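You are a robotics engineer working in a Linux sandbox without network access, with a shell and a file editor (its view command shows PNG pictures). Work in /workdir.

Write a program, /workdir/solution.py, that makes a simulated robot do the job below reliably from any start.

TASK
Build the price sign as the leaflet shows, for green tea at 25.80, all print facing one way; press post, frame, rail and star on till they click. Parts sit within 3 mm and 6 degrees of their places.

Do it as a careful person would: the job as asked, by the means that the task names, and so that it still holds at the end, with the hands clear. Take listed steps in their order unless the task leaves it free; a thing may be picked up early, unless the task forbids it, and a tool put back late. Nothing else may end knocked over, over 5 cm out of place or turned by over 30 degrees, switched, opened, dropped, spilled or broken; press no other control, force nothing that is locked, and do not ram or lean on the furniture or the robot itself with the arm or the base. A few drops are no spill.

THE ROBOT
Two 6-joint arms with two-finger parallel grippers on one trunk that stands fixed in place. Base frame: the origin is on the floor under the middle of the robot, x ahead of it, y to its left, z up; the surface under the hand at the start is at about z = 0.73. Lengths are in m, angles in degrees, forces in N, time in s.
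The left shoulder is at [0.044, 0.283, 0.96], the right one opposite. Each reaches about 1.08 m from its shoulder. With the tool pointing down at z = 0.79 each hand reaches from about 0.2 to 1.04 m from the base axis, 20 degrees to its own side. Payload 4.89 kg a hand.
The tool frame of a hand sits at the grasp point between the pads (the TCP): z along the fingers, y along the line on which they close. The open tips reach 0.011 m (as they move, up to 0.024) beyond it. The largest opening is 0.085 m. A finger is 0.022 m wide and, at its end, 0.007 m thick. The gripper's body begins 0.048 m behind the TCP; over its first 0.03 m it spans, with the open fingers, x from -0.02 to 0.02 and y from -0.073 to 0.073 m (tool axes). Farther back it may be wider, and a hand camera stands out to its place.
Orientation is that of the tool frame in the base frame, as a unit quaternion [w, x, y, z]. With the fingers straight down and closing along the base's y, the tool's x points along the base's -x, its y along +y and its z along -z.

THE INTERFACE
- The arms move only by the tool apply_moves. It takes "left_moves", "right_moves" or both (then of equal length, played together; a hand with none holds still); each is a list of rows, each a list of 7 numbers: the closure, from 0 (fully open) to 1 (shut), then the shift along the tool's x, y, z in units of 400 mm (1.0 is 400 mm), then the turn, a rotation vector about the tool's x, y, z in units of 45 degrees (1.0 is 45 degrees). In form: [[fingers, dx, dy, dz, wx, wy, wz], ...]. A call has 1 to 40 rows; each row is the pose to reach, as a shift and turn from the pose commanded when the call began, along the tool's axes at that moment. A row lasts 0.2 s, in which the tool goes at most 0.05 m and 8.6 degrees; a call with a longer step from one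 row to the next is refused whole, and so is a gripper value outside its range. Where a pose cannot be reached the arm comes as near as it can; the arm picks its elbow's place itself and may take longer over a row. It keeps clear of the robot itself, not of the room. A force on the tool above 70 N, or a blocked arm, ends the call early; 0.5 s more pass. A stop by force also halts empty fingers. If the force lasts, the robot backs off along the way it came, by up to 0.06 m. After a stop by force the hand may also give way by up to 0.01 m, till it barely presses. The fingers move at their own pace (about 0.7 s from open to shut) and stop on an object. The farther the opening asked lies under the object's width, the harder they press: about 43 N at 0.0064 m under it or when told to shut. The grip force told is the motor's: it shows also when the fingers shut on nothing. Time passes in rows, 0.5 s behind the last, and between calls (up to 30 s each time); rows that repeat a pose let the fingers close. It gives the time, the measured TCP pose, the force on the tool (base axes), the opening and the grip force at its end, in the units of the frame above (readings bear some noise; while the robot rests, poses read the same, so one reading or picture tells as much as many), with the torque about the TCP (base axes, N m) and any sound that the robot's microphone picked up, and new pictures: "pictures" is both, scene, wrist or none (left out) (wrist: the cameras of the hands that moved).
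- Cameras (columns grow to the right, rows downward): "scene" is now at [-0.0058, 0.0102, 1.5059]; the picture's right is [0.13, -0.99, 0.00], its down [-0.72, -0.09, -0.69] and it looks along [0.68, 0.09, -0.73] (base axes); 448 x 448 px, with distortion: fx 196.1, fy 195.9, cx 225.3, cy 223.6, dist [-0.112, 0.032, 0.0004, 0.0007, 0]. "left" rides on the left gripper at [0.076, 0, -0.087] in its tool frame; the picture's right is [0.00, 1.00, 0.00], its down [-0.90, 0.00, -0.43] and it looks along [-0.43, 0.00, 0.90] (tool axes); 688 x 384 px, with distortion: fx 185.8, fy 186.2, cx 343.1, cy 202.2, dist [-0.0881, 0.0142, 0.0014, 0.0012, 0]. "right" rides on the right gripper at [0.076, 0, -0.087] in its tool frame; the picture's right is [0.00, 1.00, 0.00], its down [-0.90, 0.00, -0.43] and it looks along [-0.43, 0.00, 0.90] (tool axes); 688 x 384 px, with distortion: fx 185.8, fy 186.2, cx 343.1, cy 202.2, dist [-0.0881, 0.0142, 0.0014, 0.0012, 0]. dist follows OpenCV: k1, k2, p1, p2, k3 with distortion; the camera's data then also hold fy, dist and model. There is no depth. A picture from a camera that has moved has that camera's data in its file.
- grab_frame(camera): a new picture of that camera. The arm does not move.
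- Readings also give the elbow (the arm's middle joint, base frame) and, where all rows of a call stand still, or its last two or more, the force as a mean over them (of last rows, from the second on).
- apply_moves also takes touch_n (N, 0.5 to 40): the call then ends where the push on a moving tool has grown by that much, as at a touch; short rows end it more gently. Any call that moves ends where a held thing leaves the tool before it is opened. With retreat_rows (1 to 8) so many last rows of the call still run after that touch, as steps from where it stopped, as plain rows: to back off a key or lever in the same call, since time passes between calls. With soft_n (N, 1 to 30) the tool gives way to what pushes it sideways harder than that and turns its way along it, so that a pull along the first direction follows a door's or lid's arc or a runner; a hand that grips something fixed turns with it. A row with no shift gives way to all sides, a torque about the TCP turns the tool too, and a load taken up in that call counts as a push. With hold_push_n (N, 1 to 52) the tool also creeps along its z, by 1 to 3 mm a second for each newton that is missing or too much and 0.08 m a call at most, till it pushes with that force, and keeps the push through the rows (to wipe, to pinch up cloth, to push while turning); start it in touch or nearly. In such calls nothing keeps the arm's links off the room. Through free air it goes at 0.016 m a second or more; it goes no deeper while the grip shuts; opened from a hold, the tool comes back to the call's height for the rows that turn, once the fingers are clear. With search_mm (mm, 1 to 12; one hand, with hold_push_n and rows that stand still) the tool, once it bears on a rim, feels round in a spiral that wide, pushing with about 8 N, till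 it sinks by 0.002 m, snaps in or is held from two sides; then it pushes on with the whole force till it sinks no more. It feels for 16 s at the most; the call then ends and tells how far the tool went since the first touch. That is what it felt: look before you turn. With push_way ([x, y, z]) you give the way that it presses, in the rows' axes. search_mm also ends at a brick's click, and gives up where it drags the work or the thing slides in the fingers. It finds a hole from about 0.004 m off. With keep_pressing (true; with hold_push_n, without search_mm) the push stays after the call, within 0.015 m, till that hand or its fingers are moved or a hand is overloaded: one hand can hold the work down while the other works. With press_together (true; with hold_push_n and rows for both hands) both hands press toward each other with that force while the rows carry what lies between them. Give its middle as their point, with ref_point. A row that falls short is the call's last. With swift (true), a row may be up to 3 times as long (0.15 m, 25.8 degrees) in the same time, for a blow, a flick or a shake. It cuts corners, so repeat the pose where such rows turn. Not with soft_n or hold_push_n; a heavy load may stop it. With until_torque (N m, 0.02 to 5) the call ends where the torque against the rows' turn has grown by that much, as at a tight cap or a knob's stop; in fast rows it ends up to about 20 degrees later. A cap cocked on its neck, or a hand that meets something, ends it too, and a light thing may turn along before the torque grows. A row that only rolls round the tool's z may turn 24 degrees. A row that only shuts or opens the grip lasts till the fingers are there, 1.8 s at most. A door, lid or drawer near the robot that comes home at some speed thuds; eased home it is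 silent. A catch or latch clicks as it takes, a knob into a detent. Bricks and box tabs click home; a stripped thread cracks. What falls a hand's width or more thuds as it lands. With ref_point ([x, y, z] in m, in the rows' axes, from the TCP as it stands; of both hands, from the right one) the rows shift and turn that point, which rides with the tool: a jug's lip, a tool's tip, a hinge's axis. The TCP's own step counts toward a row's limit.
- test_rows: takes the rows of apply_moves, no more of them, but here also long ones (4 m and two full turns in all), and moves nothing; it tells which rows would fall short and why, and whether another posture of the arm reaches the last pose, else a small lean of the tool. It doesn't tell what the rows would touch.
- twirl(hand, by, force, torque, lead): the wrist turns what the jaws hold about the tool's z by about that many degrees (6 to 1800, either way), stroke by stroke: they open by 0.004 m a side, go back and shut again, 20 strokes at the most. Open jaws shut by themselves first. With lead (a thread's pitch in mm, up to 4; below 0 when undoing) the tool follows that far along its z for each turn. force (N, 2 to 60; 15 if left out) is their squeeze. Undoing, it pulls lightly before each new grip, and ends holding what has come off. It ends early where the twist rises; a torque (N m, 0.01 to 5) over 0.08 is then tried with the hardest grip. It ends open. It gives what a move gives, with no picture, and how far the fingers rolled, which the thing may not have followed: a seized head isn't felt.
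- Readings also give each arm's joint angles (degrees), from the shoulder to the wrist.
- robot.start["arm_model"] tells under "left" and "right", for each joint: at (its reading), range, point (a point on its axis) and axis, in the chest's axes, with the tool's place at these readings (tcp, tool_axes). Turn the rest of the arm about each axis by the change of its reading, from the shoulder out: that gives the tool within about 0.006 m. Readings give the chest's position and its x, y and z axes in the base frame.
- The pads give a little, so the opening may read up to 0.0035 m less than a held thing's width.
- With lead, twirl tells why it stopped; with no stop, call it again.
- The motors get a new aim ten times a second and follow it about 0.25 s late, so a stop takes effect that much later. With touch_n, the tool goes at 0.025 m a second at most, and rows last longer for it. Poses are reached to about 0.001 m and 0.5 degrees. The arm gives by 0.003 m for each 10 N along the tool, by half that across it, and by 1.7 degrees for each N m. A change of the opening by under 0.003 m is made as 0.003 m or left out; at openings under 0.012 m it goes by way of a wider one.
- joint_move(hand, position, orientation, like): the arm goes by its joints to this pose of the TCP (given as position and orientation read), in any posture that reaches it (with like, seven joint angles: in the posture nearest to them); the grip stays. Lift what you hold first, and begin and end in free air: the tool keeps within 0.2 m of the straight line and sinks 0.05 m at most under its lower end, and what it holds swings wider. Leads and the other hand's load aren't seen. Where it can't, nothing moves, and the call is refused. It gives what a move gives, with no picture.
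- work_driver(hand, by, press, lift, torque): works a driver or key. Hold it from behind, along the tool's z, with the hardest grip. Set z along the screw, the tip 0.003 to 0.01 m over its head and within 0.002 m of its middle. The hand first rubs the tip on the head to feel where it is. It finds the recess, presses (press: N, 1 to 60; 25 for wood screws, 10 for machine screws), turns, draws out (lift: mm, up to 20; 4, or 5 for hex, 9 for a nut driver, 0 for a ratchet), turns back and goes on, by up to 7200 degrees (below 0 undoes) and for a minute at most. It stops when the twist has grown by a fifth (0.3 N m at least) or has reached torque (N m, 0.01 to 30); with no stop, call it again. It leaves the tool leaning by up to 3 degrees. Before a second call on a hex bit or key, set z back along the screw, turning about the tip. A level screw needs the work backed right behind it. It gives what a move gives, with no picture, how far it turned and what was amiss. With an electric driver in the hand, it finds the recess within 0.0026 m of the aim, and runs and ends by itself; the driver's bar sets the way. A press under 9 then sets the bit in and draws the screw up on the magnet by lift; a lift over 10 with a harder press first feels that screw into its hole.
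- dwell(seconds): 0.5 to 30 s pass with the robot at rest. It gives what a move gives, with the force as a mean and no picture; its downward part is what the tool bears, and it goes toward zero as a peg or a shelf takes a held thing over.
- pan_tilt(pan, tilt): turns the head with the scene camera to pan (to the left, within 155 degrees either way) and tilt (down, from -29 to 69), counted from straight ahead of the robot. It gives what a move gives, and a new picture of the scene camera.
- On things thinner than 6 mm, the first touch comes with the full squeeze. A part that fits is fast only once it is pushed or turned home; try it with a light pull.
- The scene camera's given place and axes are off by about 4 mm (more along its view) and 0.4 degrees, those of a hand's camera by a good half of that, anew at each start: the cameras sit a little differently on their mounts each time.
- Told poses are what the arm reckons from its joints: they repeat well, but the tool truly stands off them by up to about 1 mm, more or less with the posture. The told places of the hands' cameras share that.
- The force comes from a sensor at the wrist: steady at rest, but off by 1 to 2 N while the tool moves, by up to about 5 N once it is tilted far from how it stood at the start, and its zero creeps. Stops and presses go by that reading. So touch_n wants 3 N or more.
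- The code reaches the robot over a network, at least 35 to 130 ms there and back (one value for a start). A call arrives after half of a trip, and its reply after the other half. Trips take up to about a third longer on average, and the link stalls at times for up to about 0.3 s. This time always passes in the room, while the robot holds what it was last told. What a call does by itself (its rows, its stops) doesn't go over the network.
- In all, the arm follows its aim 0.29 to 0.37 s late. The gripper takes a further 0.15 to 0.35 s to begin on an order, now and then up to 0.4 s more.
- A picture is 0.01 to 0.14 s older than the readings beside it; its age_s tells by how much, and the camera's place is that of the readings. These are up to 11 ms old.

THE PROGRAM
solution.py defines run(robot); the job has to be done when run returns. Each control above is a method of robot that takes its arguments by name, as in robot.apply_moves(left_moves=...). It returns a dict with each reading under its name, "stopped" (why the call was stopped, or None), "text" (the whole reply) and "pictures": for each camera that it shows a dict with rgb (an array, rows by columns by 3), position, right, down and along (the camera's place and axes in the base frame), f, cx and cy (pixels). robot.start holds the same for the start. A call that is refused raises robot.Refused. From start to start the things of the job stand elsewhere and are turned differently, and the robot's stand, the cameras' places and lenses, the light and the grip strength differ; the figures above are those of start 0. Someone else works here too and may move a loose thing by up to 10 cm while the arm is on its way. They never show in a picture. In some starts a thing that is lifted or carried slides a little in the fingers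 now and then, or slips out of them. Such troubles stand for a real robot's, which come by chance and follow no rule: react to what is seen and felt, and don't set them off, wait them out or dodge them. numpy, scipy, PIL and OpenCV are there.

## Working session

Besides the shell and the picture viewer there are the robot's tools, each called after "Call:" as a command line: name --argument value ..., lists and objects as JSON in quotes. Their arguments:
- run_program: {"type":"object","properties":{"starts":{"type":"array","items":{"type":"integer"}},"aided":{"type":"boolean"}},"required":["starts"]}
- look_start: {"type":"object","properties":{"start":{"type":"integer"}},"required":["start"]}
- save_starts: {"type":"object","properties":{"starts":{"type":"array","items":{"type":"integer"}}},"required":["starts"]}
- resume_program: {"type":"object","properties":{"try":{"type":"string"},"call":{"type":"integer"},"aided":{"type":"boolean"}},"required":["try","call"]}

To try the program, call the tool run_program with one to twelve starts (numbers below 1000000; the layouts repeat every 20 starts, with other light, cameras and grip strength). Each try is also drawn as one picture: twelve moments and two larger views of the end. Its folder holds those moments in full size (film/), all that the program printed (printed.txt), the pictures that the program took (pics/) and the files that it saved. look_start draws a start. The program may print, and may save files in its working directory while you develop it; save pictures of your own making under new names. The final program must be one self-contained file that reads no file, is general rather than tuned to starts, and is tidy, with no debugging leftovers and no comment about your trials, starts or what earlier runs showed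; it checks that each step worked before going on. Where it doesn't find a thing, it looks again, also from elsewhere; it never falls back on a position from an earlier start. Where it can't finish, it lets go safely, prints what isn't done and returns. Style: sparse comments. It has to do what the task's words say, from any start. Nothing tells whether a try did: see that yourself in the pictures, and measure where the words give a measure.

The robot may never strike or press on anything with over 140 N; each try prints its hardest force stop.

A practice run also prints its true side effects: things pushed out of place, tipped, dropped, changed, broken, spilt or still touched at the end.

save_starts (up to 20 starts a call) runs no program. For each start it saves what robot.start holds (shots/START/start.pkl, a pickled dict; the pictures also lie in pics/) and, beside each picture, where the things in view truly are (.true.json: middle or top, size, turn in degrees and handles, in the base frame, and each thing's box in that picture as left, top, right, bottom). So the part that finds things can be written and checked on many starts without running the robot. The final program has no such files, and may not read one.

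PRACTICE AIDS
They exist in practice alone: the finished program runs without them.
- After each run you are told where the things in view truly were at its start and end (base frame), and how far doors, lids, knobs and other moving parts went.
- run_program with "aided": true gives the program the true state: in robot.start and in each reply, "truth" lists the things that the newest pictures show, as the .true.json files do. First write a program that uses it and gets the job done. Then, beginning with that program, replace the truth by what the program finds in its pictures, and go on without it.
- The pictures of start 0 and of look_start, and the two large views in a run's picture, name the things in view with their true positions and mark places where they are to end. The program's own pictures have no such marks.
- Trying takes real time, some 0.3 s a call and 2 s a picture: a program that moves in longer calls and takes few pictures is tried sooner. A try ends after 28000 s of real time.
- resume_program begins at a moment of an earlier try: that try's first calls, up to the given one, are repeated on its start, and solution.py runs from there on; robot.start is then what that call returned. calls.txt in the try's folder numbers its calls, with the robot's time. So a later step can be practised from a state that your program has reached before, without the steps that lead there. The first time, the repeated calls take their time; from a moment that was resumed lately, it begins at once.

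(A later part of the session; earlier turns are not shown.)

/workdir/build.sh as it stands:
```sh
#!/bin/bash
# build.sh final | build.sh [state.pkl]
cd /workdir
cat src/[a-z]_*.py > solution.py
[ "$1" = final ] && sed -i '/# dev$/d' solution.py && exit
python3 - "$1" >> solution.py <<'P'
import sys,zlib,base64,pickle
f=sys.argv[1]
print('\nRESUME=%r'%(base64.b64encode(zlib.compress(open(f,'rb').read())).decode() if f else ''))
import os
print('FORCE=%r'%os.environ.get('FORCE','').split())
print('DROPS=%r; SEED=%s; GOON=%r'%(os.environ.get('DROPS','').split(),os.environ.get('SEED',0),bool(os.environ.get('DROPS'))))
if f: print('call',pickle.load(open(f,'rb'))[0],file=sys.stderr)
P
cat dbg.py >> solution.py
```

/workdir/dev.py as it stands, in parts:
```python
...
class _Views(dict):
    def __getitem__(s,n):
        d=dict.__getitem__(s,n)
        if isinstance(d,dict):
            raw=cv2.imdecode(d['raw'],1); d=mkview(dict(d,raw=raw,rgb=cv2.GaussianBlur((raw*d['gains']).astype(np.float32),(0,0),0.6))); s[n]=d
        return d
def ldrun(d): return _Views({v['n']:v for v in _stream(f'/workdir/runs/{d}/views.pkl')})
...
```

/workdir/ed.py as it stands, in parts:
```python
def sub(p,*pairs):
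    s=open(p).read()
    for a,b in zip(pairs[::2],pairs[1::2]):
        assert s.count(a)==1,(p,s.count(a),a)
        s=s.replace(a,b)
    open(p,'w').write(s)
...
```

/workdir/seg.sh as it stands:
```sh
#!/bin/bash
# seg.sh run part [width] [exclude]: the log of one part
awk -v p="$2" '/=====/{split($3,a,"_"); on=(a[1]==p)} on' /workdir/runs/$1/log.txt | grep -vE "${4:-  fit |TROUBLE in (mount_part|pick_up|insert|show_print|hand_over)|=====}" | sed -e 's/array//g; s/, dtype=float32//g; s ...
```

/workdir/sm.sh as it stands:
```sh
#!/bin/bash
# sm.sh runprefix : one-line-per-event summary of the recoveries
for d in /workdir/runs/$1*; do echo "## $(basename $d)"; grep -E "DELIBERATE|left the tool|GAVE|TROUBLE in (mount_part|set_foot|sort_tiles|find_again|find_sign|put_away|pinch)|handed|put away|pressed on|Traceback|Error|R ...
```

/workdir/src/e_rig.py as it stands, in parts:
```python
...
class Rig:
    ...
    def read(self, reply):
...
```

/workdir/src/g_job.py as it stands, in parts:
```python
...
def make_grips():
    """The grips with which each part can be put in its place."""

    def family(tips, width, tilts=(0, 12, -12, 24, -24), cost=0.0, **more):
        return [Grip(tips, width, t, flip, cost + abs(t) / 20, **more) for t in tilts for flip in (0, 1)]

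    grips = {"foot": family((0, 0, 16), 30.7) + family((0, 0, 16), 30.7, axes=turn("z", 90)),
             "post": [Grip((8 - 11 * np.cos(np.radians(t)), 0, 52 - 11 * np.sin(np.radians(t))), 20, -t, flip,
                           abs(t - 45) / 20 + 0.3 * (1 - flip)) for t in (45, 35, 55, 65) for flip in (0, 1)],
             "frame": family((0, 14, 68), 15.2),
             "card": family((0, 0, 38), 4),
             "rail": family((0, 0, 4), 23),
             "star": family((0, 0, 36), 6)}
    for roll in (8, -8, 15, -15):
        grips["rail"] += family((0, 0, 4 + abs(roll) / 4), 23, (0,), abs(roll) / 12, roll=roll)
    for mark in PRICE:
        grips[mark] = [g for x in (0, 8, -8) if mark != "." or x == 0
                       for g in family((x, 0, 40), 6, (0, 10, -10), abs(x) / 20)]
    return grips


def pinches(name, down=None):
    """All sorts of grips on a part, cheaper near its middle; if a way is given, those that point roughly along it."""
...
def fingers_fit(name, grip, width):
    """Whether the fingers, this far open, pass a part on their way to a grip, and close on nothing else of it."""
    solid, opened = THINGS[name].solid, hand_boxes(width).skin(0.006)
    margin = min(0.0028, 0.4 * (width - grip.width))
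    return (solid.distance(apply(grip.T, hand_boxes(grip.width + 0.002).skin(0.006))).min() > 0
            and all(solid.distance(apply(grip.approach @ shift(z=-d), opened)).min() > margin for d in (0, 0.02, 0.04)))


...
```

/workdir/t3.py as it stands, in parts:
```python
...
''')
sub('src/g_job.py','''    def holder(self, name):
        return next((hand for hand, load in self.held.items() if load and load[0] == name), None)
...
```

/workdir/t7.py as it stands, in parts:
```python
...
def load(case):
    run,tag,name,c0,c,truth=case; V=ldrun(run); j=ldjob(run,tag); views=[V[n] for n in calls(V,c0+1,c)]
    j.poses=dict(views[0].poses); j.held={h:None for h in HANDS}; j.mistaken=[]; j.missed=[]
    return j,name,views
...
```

```bash
cd /workdir && python3 - <<'E'
exec(open('ed.py').read())
sub('src/g_job.py','''    return grips


def pinches''','''    return {name: [g for g in grips[name] if fingers_fit(name, g, g.width + 0.02)] for name in grips}


def pinches''')
E
I=$(python3 -c "
import pickle; D=pickle.load(open('drops.pkl','rb')); print(*[i for i,d in enumerate(D) if d[1]=='frame'])"); A=$(echo $I | cut -d' ' -f1-11); B=$(echo $I | cut -d' ' -f12-); (OMP_NUM_THREADS=1 python3 t9.py 0 $A > /tmp/a.txt 2>&1 & OMP_NUM_THREADS=1 python3 t9.py 0 $B > /tmp/b.txt 2>&1; wait); cat /tmp/[ab].txt | cut -d']' -f3- | cut -c1-110; python3 - <<'E'
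exec(open('/workdir/dev.py').read())
V=ldrun('023_start74'); print([(n,dict.__getitem__(V,n)['call']) for n in range(88,94)])
E
```

```text
 ok [('r', 1.3, 6, 20), ('l', 1.2, 15, 20)] 28s
 ok [('l', 0.9, 8, 20), ('r', 0.0, 15, 20)] 9s
 ok [('l', 0.0, 15, 20)] 1s
 ok [('l', 0.0, 15, 20)] 0s
 ok [('l', 1.3, 6, 20), ('r', 1.2, 15, 20)] 24s
 ok [('r', 1.3, 6, 20), ('l', 1.2, 15, 20)] 17s
 ok [('r', 1.3, 6, 20), ('l', 1.2, 15, 20)] 21s
 FAIL off the table [] 0s
 ok [('l', 1.3, 6, 20), ('r', 1.2, 15, 20)] 20s
 ok [('l', 0.9, 8, 20), ('r', 0.0, 15, 20)] 8s
 ok [('r', 1.3, 6, 20), ('l', 1.2, 15, 20)] 25s
 ok [('l', 0.9, 8, 20), ('r', 0.0, 15, 20)] 10s
 ok [('l', 0.0, 15, 20)] 0s
 ok [('r', 0.9, 8, 20), ('l', 0.0, 15, 20)] 12s
 ok [('l', 0.9, 8, 20), ('r', 0.0, 15, 20)] 7s
 ok [('l', 0.0, 15, 20)] 0s
 ok [('l', 1.3, 6, 20), ('r', 1.2, 15, 20)] 22s
 ok [('l', 1.3, 6, 20), ('r', 1.2, 15, 20)] 22s
 ok [('l', 0.0, 15, 20)] 0s
 ok [('l', 0.9, 8, 20), ('r', 0.0, 15, 20)] 8s
 ok [('l', 1.3, 6, 20), ('r', 1.2, 15, 20)] 20s
 ok [('l', 0.0, 15, 20)] 0s
[(88, 312), (89, 315), (90, 318), (91, 330), (92, 334), (93, 336)]
```

```bash
cd /workdir && cp -r src src_025 && DROPS='post? frame? . 5? 0? yuan card rail? star' SEED=5 ./build.sh && python3 -c "
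import solution"
```

```text
(no output)
```

Call:
run_program --starts '[87,89,94,61,65,68]' --aided true

```text
start 87: the program ran to its end; ended at 1418 s after 671 calls; force stops 0; side effects: none; picture: runs/025_start87/film.png
truly, at the start (base frame, m): sign foot middle [0.726, 0.077, 0.746], turned 37.0 degrees; figure eight tile middle [0.59, -0.134, 0.768], turned -86.0 degrees; point tile middle [0.598, -0.241, 0.768], turned -86.0 degrees; figure two tile middle [0.602, -0.295, 0.768], turned -86.0 degrees; figure zero tile middle [0.647, -0.15, 0.79], turned -86.0 degrees; white currency tile middle [0.652, -0.208, 0.79], turned -86.0 degrees; figure five tile middle [0.66, -0.324, 0.79], turned -86.0 degrees; green tea card middle [0.675, 0.331, 0.766], turned -87.0 degrees; sign post middle [0.726, -0.083, 0.74], turned 60.0 degrees; sign frame middle [0.784, 0.359, 0.813], turned -99.0 degrees; top rail middle [0.569, 0.299, 0.743], turned 93.0 degrees; orange star middle [0.815, -0.193, 0.772], turned -83.0 degrees; figure nine tile middle [0.656, -0.266, 0.79], turned -86.0 degrees; figure six tile middle [0.606, -0.349, 0.768], turned -86.0 degrees; peach tea card middle [0.625, 0.329, 0.766], turned -87.0 degrees; tile rack middle [0.626, -0.239, 0.752], turned -86.0 degrees
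truly, at the end (base frame, m): sign foot middle [0.451, 0.025, 0.746], turned -180.0 degrees; figure eight tile middle [0.44, 0.042, 0.856], turned 180.0 degrees; point tile middle [0.471, 0.042, 0.856], turned 180.0 degrees; figure two tile middle [0.545, 0.041, 0.856], turned 180.0 degrees; figure zero tile middle [0.397, 0.042, 0.856], turned 180.0 degrees; white currency tile middle [0.355, 0.041, 0.856], turned 180.0 degrees; figure five tile middle [0.502, 0.041, 0.856], turned 180.0 degrees; green tea card middle [0.451, 0.011, 0.918], turned 180.0 degrees; sign post middle [0.451, 0.025, 0.779], turned 90.0 degrees; sign frame middle [0.451, 0.025, 0.874], turned 180.0 degrees; top rail middle [0.451, 0.011, 0.953], turned -180.0 degrees; orange star middle [0.451, 0.011, 0.987], turned -180.0 degrees; figure six tile middle [0.605, -0.349, 0.768], turned -86.0 degrees; peach tea card middle [0.625, 0.328, 0.766], turned -86.0 degrees; figure nine tile middle [0.655, -0.266, 0.79], turned -86.0 degrees; figure three tile middle [0.593, -0.187, 0.768], turned -86.0 degrees

start 89: the program ran to its end; ended at 1225 s after 615 calls; force stops 0; side effects: none; picture: runs/025_start89/film.png
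truly, at the start (base frame, m): sign foot middle [0.588, 0.004, 0.746], turned -85.0 degrees; figure eight tile middle [0.489, -0.144, 0.768], turned -88.0 degrees; point tile middle [0.492, -0.252, 0.768], turned -88.0 degrees; figure two tile middle [0.493, -0.306, 0.768], turned -88.0 degrees; figure zero tile middle [0.545, -0.163, 0.79], turned -88.0 degrees; white currency tile middle [0.547, -0.221, 0.79], turned -88.0 degrees; figure five tile middle [0.55, -0.337, 0.79], turned -88.0 degrees; green tea card middle [0.59, 0.329, 0.766], turned -92.0 degrees; sign post middle [0.538, 0.146, 0.74], turned -149.0 degrees; sign frame middle [0.683, 0.311, 0.813], turned -94.0 degrees; top rail middle [0.464, 0.278, 0.743], turned 89.0 degrees; orange star middle [0.648, -0.316, 0.772], turned -98.0 degrees; figure nine tile middle [0.549, -0.279, 0.79], turned -88.0 degrees; figure six tile middle [0.495, -0.36, 0.768], turned -88.0 degrees; tile rack middle [0.52, -0.251, 0.752], turned -88.0 degrees; post rack middle [0.653, -0.282, 0.742], turned -98.0 degrees
truly, at the end (base frame, m): sign foot middle [0.449, 0.012, 0.746], turned 180.0 degrees; figure eight tile middle [0.438, 0.028, 0.856], turned 180.0 degrees; point tile middle [0.47, 0.028, 0.856], turned 180.0 degrees; figure two tile middle [0.543, 0.028, 0.856], turned 180.0 degrees; figure zero tile middle [0.395, 0.028, 0.856], turned 180.0 degrees; white currency tile middle [0.353, 0.028, 0.856], turned 180.0 degrees; figure five tile middle [0.501, 0.028, 0.856], turned 180.0 degrees; green tea card middle [0.449, -0.002, 0.918], turned 180.0 degrees; sign post middle [0.449, 0.012, 0.779], turned 0.0 degrees; sign frame middle [0.449, 0.012, 0.874], turned 180.0 degrees; top rail middle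 [0.449, -0.002, 0.953], turned -180.0 degrees; orange star middle [0.449, -0.002, 0.987], turned -180.0 degrees; figure six tile middle [0.495, -0.36, 0.768], turned -88.0 degrees; figure nine tile middle [0.548, -0.279, 0.79], turned -88.0 degrees; peach tea card middle [0.54, 0.33, 0.766], turned -92.0 degrees; figure three tile middle [0.49, -0.198, 0.768], turned -88.0 degrees

start 94: the program ran to its end; ended at 1318 s after 658 calls; force stops 0; side effects: none; picture: runs/025_start94/film.png
truly, at the start (base frame, m): sign foot middle [0.637, 0.04, 0.746], turned 14.0 degrees; figure eight tile middle [0.657, -0.132, 0.768], turned -113.0 degrees; point tile middle [0.614, -0.231, 0.768], turned -113.0 degrees; figure two tile middle [0.593, -0.281, 0.768], turned -113.0 degrees; figure zero tile middle [0.7, -0.173, 0.79], turned -113.0 degrees; white currency tile middle [0.677, -0.227, 0.79], turned -113.0 degrees; figure five tile middle [0.631, -0.333, 0.79], turned -113.0 degrees; green tea card middle [0.678, 0.325, 0.766], turned -91.0 degrees; sign post middle [0.849, -0.041, 0.74], turned -99.0 degrees; sign frame middle [0.769, 0.343, 0.813], turned -87.0 degrees; top rail middle [0.569, 0.37, 0.743], turned -89.0 degrees; orange star middle [0.795, -0.2, 0.772], turned -90.0 degrees; figure nine tile middle [0.654, -0.28, 0.79], turned -113.0 degrees; peach tea card middle [0.628, 0.325, 0.766], turned -91.0 degrees; figure six tile middle [0.571, -0.33, 0.768], turned -113.0 degrees; figure three tile middle [0.635, -0.181, 0.768], turned -113.0 degrees
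truly, at the end (base frame, m): sign foot middle [0.452, 0.019, 0.746], turned -180.0 degrees; figure eight tile middle [0.441, 0.035, 0.856], turned -180.0 degrees; point tile middle [0.472, 0.036, 0.856], turned -180.0 degrees; figure two tile middle [0.546, 0.036, 0.856], turned -180.0 degrees; figure zero tile middle [0.399, 0.035, 0.856], turned -180.0 degrees; white currency tile middle [0.356, 0.035, 0.856], turned -180.0 degrees; figure five tile middle [0.503, 0.035, 0.856], turned -180.0 degrees; green tea card middle [0.452, 0.005, 0.918], turned -180.0 degrees; sign post middle [0.452, 0.019, 0.779], turned 0.0 degrees; sign frame middle [0.452, 0.019, 0.874], turned -180.0 degrees; top rail middle [0.452, 0.005, 0.953], turned -180.0 degrees; orange star middle [0.452, 0.005, 0.987], turned -180.0 degrees; figure six tile middle [0.571, -0.33, 0.768], turned -113.0 degrees; peach tea card middle [0.621, 0.329, 0.766], turned -89.0 degrees; figure nine tile middle [0.654, -0.28, 0.79], turned -113.0 degrees; card rack middle [0.646, 0.325, 0.742], turned -89.0 degrees

start 61: the program ran to its end; ended at 514 s after 246 calls; force stops 0; side effects: none; picture: runs/025_start61/film.png
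truly, at the start (base frame, m): sign foot middle [0.51, 0.062, 0.746], turned -66.0 degrees; figure eight tile middle [0.47, -0.094, 0.768], turned -88.0 degrees; point tile middle [0.474, -0.202, 0.768], turned -88.0 degrees; figure two tile middle [0.475, -0.256, 0.768], turned -88.0 degrees; figure zero tile middle [0.527, -0.114, 0.79], turned -88.0 degrees; white currency tile middle [0.529, -0.172, 0.79], turned -88.0 degrees; figure five tile middle [0.532, -0.288, 0.79], turned -88.0 degrees; green tea card middle [0.579, 0.355, 0.766], turned -90.0 degrees; sign post middle [0.618, -0.255, 0.74], turned -17.0 degrees; sign frame middle [0.769, 0.393, 0.803], turned 176.0 degrees; top rail middle [0.467, 0.339, 0.743], turned -96.0 degrees; orange star middle [0.706, -0.179, 0.772], turned -88.0 degrees; figure nine tile middle [0.531, -0.23, 0.79], turned -88.0 degrees; frame rest middle [0.695, 0.355, 0.747], turned -90.0 degrees; figure six tile middle [0.477, -0.31, 0.768], turned -88.0 degrees; tile rack middle [0.502, -0.201, 0.752], turned -88.0 degrees
truly, at the end (base frame, m): sign foot middle [0.451, 0.071, 0.746], turned -180.0 degrees; figure eight tile middle [0.47, -0.094, 0.768], turned -88.0 degrees; point tile middle [0.474, -0.202, 0.768], turned -88.0 degrees; figure two tile middle [0.475, -0.256, 0.768], turned -88.0 degrees; figure zero tile middle [0.527, -0.114, 0.79], turned -88.0 degrees; white currency tile middle [0.529, -0.172, 0.79], turned -88.0 degrees; figure five tile middle [0.532, -0.288, 0.79], turned -88.0 degrees; green tea card middle [0.579, 0.355, 0.766], turned -90.0 degrees; sign post middle [0.477, 0.071, 0.768], turned -180.0 degrees; sign frame middle [0.769, 0.393, 0.803], turned 176.0 degrees; top rail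 middle [0.467, 0.339, 0.743], turned -96.0 degrees; orange star middle [0.706, -0.18, 0.772], turned -88.0 degrees; figure six tile middle [0.477, -0.31, 0.768], turned -88.0 degrees; peach tea card middle [0.529, 0.355, 0.766], turned -90.0 degrees; figure nine tile middle [0.531, -0.23, 0.79], turned -88.0 degrees; card rack middle [0.554, 0.355, 0.742], turned -90.0 degrees
gave up post the post is not where it was
Stopped: the post is not where it was. Not fitted: post, frame, ., 2, 5, 8, 0, yuan, card, rail, star.

start 65: the program ran to its end; ended at 1681 s after 789 calls; force stops 0; side effects: none; picture: runs/025_start65/film.png
truly, at the start (base frame, m): sign foot middle [0.778, 0.021, 0.746], turned -20.0 degrees; figure eight tile middle [0.712, -0.157, 0.768], turned -115.0 degrees; point tile middle [0.666, -0.254, 0.768], turned -115.0 degrees; figure two tile middle [0.643, -0.303, 0.768], turned -115.0 degrees; figure zero tile middle [0.754, -0.199, 0.79], turned -115.0 degrees; white currency tile middle [0.729, -0.252, 0.79], turned -115.0 degrees; figure five tile middle [0.68, -0.357, 0.79], turned -115.0 degrees; green tea card middle [0.731, 0.276, 0.766], turned -95.0 degrees; sign post middle [0.923, -0.239, 0.74], turned 86.0 degrees; sign frame middle [0.914, 0.289, 0.809], turned 173.0 degrees; top rail middle [0.617, 0.314, 0.743], turned -94.0 degrees; orange star middle [0.845, -0.25, 0.772], turned -90.0 degrees; figure six tile middle [0.62, -0.352, 0.768], turned -115.0 degrees; peach tea card middle [0.681, 0.28, 0.766], turned -95.0 degrees; figure nine tile middle [0.704, -0.304, 0.79], turned -115.0 degrees; figure three tile middle [0.689, -0.205, 0.768], turned -115.0 degrees
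truly, at the end (base frame, m): sign foot middle [0.461, 0.02, 0.746], turned -180.0 degrees; figure eight tile middle [0.45, 0.036, 0.856], turned -180.0 degrees; point tile middle [0.481, 0.035, 0.856], turned 0.0 degrees; figure two tile middle [0.554, 0.036, 0.856], turned -180.0 degrees; figure zero tile middle [0.407, 0.035, 0.856], turned -180.0 degrees; white currency tile middle [0.364, 0.035, 0.856], turned -180.0 degrees; figure five tile middle [0.511, 0.036, 0.856], turned -180.0 degrees; green tea card middle [0.46, 0.005, 0.918], turned -180.0 degrees; sign post middle [0.461, 0.02, 0.779], turned 0.0 degrees; sign frame middle [0.461, 0.02, 0.874], turned -180.0 degrees; top rail middle [0.461, 0.006, 0.953], turned -180.0 degrees; orange star middle [0.461, 0.006, 0.987], turned -180.0 degrees; figure six tile middle [0.619, -0.351, 0.768], turned -116.0 degrees; figure nine tile middle [0.704, -0.304, 0.79], turned -115.0 degrees; peach tea card middle [0.681, 0.28, 0.766], turned -95.0 degrees
In doubt: the print of the . was not seen on the sign's front.

start 68: the program ran to its end; ended at 1730 s after 804 calls; force stops 0; side effects: none; picture: runs/025_start68/film.png
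truly, at the start (base frame, m): sign foot middle [0.576, 0.094, 0.746], turned 65.0 degrees; figure eight tile middle [0.492, -0.118, 0.768], turned -73.0 degrees; point tile middle [0.524, -0.221, 0.768], turned -73.0 degrees; figure two tile middle [0.539, -0.273, 0.768], turned -73.0 degrees; figure zero tile middle [0.551, -0.122, 0.79], turned -73.0 degrees; white currency tile middle [0.568, -0.177, 0.79], turned -73.0 degrees; figure five tile middle [0.603, -0.288, 0.79], turned -73.0 degrees; green tea card middle [0.575, 0.378, 0.766], turned -92.0 degrees; sign post middle [0.728, 0.073, 0.74], turned -162.0 degrees; sign frame middle [0.686, 0.372, 0.813], turned -102.0 degrees; top rail middle [0.466, 0.365, 0.743], turned -91.0 degrees; orange star middle [0.694, -0.253, 0.772], turned -90.0 degrees; frame rest middle [0.686, 0.372, 0.747], turned -102.0 degrees; figure nine tile middle [0.586, -0.233, 0.79], turned -73.0 degrees; figure three tile middle [0.508, -0.17, 0.768], turned -73.0 degrees; peach tea card middle [0.525, 0.38, 0.766], turned -92.0 degrees
truly, at the end (base frame, m): sign foot middle [0.451, 0.08, 0.746], turned 180.0 degrees; figure eight tile middle [0.44, 0.096, 0.856], turned 180.0 degrees; point tile middle [0.471, 0.096, 0.856], turned 180.0 degrees; figure two tile middle [0.545, 0.096, 0.856], turned 180.0 degrees; figure zero tile middle [0.398, 0.097, 0.856], turned 180.0 degrees; white currency tile middle [0.356, 0.097, 0.856], turned 180.0 degrees; figure five tile middle [0.502, 0.096, 0.856], turned 180.0 degrees; green tea card middle [0.452, 0.067, 0.918], turned 180.0 degrees; sign post middle [0.451, 0.08, 0.779], turned 90.0 degrees; sign frame middle [0.451, 0.08, 0.874], turned 180.0 degrees; top rail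 middle [0.451, 0.066, 0.953], turned 180.0 degrees; orange star middle [0.451, 0.066, 0.987], turned 180.0 degrees; peach tea card middle [0.526, 0.38, 0.766], turned -92.0 degrees; figure six tile middle [0.553, -0.326, 0.768], turned -72.0 degrees; card rack middle [0.551, 0.379, 0.742], turned -92.0 degrees; figure nine tile middle [0.581, -0.233, 0.79], turned -72.0 degrees
```

```bash
cd /workdir; bash sm.sh 025 900; ./seg.sh 025_start65 . 170 "  fit |TROUBLE in (mount_part|pick_up|hand_over|insert)|=====|refit . 0.[0-3]|search " | head -30
```

```text
## 025_start61
[66] SLIP;[99] the post does not show in the hand;[121] search post;[126] the post did not stay in its place;[157] the post is not where it was;[184] the post is not where it was;[207] the post is not where it was;[219] the post is not where it was;[245] the post is not where it was;[245] GAVE UP post the post is not where it was;

## 025_start65
[91] pressed on top post True;[131] DROP .;[165] the print on the . cannot be read;[176] the print on the . cannot be read;[183] SLIP;[225] ho;[238] ho;[291] DROP 5;[318] SLIP;[343] SLIP;[383] ho;[461] DROP yuan;[491] the other hand cannot take the yuan;[491] the other hand cannot take the yuan;[491] the other hand cannot take the yuan;[492] SLIP;[517] SLIP;[563] ho;[598] SLIP;[645] DROP rail;[697] DROP star;[730] SLIP;[767] ho;

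## 025_start68
[59] the post is not where it was;[82] DROP post;[106] the grip on the post missed [(None, None), (0.0403, 0.0853), (0.0403, 0.0853)];[106] the grip on the post missed;[171] DROP frame;[209] ho;[238] DROP .;[312] DROP 5;[347] the grip on the 5 missed [(0.0853, 0.0803), (0.0853, 0.0), (0.0853, 0.0809)];[347] the grip on the 5 missed;[395] ho;[396] SLIP;[433] ho;[513] DROP yuan;[568] ho;[582] ho;[610] DROP card;[657] ho;[722] DROP star;[768] ho;[781] ho;

## 025_start87
[67] DROP post;[118] pressed on top post True;[130] DROP frame;[169] ho;[200] DROP .;[242] ho;[255] ho;[382] DROP yuan;[439] ho;[452] ho;[488] DROP card;[537] DROP rail;[575] ho;[605] DROP star;[648] ho;

## 025_start89
[80] ho;[137] DROP .;[174] ho;[187] ho;[240] DROP 5;[282] ho;[368] DROP yuan;[412] ho;[426] ho;[454] DROP card;[503] DROP rail;[542] ho;[570] DROP star;

## 025_start94
[79] ho;[108] DROP frame;[147] ho;[179] DROP .;[225] ho;[238] ho;[366] DROP yuan;[409] ho;[461] DROP card;[482] no way to take the card;[527] ho;[583] DROP star;[621] ho;[635] ho;

[122] refit . 0.55 [ 665.6 -254.   769.1] yaw -115.3 lean 0.4 truth [0.666, -0.254, 0.768] -115.0
[125] refit . 0.58 [ 666.1 -254.3  768.4] yaw -115.2 lean 0.7 truth [0.666, -0.254, 0.768] -115.0
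[128] took . right cost 0.00 open 26 width 5.9 [ 0.  -0.1  0.3]
[131] DELIBERATE DROP . [ 0.61 -0.16  0.83]
[132] TRUTH moved point tile [0.607, -0.163, 0.864] -135.0 -> [0.632, -0.138, 0.74] -134.0 85
[132]    reply {} None [] {'heard': 'thud'}
[134] TROUBLE in travel the . has left the right hand
[144] found again . stray [ 631.4 -138.8  737.8] yaw 125.8 lean 90.1 truth [0.631, -0.139, 0.737] -134.0
[148] refit . 0.74 [ 631.1 -138.8  737.3] yaw 33.7 lean 90.0 truth [0.631, -0.139, 0.737] -134.0
[148] print . False [([0., 0.]), ([0., 0.]), ([0., 0.]), ([0., 0.])]
[151] refit . 0.75 [ 631.2 -139.   737.3] yaw 70.0 lean 90.0 truth [0.631, -0.139, 0.737] -134.0
[154] took . right cost 0.65 open 26 width 5.9 [0.2 0.6 0.9]
[156] met right 1 tool [ 0.69 -0.01  0.91] z [-0.35  0.23 -0.91]
[159] refit . 0.76 [699.3   0.6 888.2] yaw 151.2 lean 75.0 truth [0.7, 0.0, 0.888] -27.0
[159] print . False [([0.]), ([-0.36]), ([0.]), ([0.])]
[162] met right 0 tool [ 0.48 -0.16  0.91] z [-0.31  0.38 -0.87]
[165] refit . 0.78 [ 459.7 -160.3  890.5] yaw -56.8 lean 100.3 truth [0.46, -0.16, 0.89] -57.0
[165] print . False [([0.]), ([0.]), ([0.]), ([-0.17])]
[165] TROUBLE in show_print the print on the . cannot be read
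[167] met right 0 tool [ 0.48 -0.16  0.91] z [-0.31  0.38 -0.87]
[170] refit . 0.77 [ 459.6 -160.4  889.3] yaw -57.2 lean 100.3 truth [0.46, -0.16, 0.889] -58.0
[170] print . False [([0.]), ([0.]), ([0.]), ([-0.15])]
[173] met right 0 tool [ 0.68 -0.02  0.99] z [ 0.26  0.56 -0.79]
[176] refit . 0.75 [699.8  -0.2 979.5] yaw -112.2 lean 63.1 truth [0.7, -0.001, 0.979] -112.0
[176] print . False [([0.]), ([-0.28]), ([0.]), ([0.])]
[176] TROUBLE in show_print the print on the . cannot be read
[178] met right 0 tool [ 0.68 -0.02  0.99] z [ 0.26  0.57 -0.78]
[181] refit . 0.73 [699.8   0.  979.7] yaw -111.7 lean 62.7 truth [0.7, 0.0, 0.979] -112.0
[181] print . False [([0.]), ([-0.24]), ([0.]), ([0.])]
[183]    reply {} stopped in row 8 (right hand): the held thing left the tool
```

```bash
cd /workdir && ./seg.sh 025_start61 post 190 "  fit |TROUBLE in (mount_part|pick_up|hand_over|insert)|=====|found again" | head -30
```

```text
[58] refit post 0.63 [ 618.4 -254.5  740. ] yaw 62.3 lean 90.0 truth [0.618, -0.255, 0.74] -17.0
[61] refit post 0.59 [ 618.5 -254.4  740. ] yaw 3.9 lean 90.0 truth [0.618, -0.255, 0.74] -17.0
[64] took post right cost 0.51 open 40 width 20.1 [0.4 0.3 0.6]
[66]    reply {} stopped in row 22 (right hand): the held thing left the tool
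[67] TROUBLE in travel the post has left the right hand
[67] TROUBLE in meet the post has left the right hand
[67] TROUBLE in meet the post has left the right hand
[78] search post [0.27 0.36 1.03 1.2  0.84 0.74 0.97 0.87] [592.8  14.7 740.7] yaw -60.2 lean 90.0 truth [0.593, 0.014, 0.74] -151.0
[84] refit post 0.51 [591.9  14.7 741.3] yaw 134.5 lean 90.5 truth [0.593, 0.014, 0.74] -151.0
[87] refit post 0.50 [592.6  14.9 740.2] yaw 137.3 lean 90.0 truth [0.593, 0.014, 0.74] -151.0
[90] took post left cost 0.30 open 40 width 20.1 [-0.2 -1.9  0.9]
[111] touch post off goal [ 0.82 -0.2  15.17] force [ 1.8  0.5 -1.2] width 20.1 True
[120] touch post off goal [ 0.79 -0.34 13.79] force [ 3.8 -0.1 -0.8] width 20.1 True
[121]    reply {'hold_push_n': 10, 'push_way': [0.7137197796098064, 0.0041665708202023675, 0.7004189573971633], 'search_mm': 4} stopped in row 4 (left hand): it sank and bears again, or is h
[121] search post off goal [ 5.59 -0.44 -6.41] force [1.4 0.9 0.3] width 20.1 True
[123] pushed post off goal [ 4.89 -0.84 -7.71] force [-1.3  2.2 20.6] width 20.1 False
[124] TRUTH moved sign post [0.469, 0.071, 0.777] -180.0 -> [0.473, 0.071, 0.77] -180.0 54
[125] TRUTH moved sign post [0.473, 0.071, 0.77] -180.0 -> [0.477, 0.071, 0.768] -180.0 58
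[126] shows post False [451.2  71.9 778.4] yaw -179.9 lean 0.1 truth [0.477, 0.071, 0.768] -180.0
[138] search post [0.27 0.51 0.46 0.78 0.69 0.46 0.44 0.45] None
[149] search post [0.27 0.45 0.73 0.49 0.44 0.48 0.43 0.43] [476.   71.1 771.8] yaw -127.5 lean 86.7 truth [0.477, 0.071, 0.768] -180.0
[154] refit post 0.38 [478.   71.8 774.7] yaw -55.8 lean 92.5 truth [0.477, 0.071, 0.768] -180.0
[168] search post [0.73 0.73 0.53 0.39 0.57 0.71 0.45 0.37] None
[179] search post [0.73 0.73 0.38 0.45 0.39 0.35 0.35 0.4 ] [477.   72.  772.6] yaw -156.5 lean 80.7 truth [0.477, 0.071, 0.768] -180.0
[184] refit post 0.00 [477.   72.  772.6] yaw -156.5 lean 80.7 truth [0.477, 0.071, 0.768] -180.0
[184] TROUBLE in close_up the post is not where it was
[194] search post [0.7  0.72 0.4  0.4  0.34 0.41 0.64 0.31] None
[203] search post [0.73 0.74 0.44 0.39 0.47 0.75 0.41 0.4 ] [476.3  70.9 770.9] yaw -121.5 lean 85.1 truth [0.477, 0.071, 0.768] -180.0
[207] refit post 0.00 [476.3  70.9 770.9] yaw -121.5 lean 85.1 truth [0.477, 0.071, 0.768] -180.0
[207] TROUBLE in close_up the post is not where it was
```

```bash
cd /workdir && ls && wc -l src/*.py && cat build.sh && cat seg.sh
```

```text
build.sh
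cl17.npy
dbg.py
dev.py
drops.pkl
drops.py
ed.py
fr.pkl
fronts.py
geo.py
lg.sh
lib0.py
lost.py
mkstate.py
mont.py
pics
posts.py
pv.py
r7.sh
runs
seg.sh
shots
showplan.py
sm.sh
solution.py
src
src_021
src_022
src_023
src_025
src_ctx5
src_ctx7
st.pkl
start0
t1.py
t10.py
t11.py
t12.py
t13.py
t14.py
t2.py
t3.py
t4.py
t5.py
t6.py
t7.py
t8.py
t9.py
tab.py
v
view.py
   181 src/a_geom.py
   144 src/b_parts.py
   396 src/c_vision.py
   123 src/d_arm.py
   279 src/e_rig.py
   296 src/f_bench.py
   638 src/g_job.py
    12 src/z_main.py
  2069 total
#!/bin/bash
# build.sh final | build.sh [state.pkl]
cd /workdir
cat src/[a-z]_*.py > solution.py
[ "$1" = final ] && sed -i '/# dev$/d' solution.py && exit
python3 - "$1" >> solution.py <<'P'
import sys,zlib,base64,pickle
f=sys.argv[1]
print('\nRESUME=%r'%(base64.b64encode(zlib.compress(open(f,'rb').read())).decode() if f else ''))
import os
print('FORCE=%r'%os.environ.get('FORCE','').split())
print('DROPS=%r; SEED=%s; GOON=%r'%(os.environ.get('DROPS','').split(),os.environ.get('SEED',0),bool(os.environ.get('DROPS'))))
if f: print('call',pickle.load(open(f,'rb'))[0],file=sys.stderr)
P
cat dbg.py >> solution.py
#!/bin/bash
# seg.sh run part [width] [exclude]: the log of one part
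awk -v p="$2" '/=====/{split($3,a,"_"); on=(a[1]==p)} on' /workdir/runs/$1/log.txt | grep -vE "${4:-  fit |TROUBLE in (mount_part|pick_up|insert|show_print|hand_over)|=====}" | sed -e 's/array//g; s/, dtype=float32//g; s/; the commanded.*//' | cut -c1-${3:-170}
```

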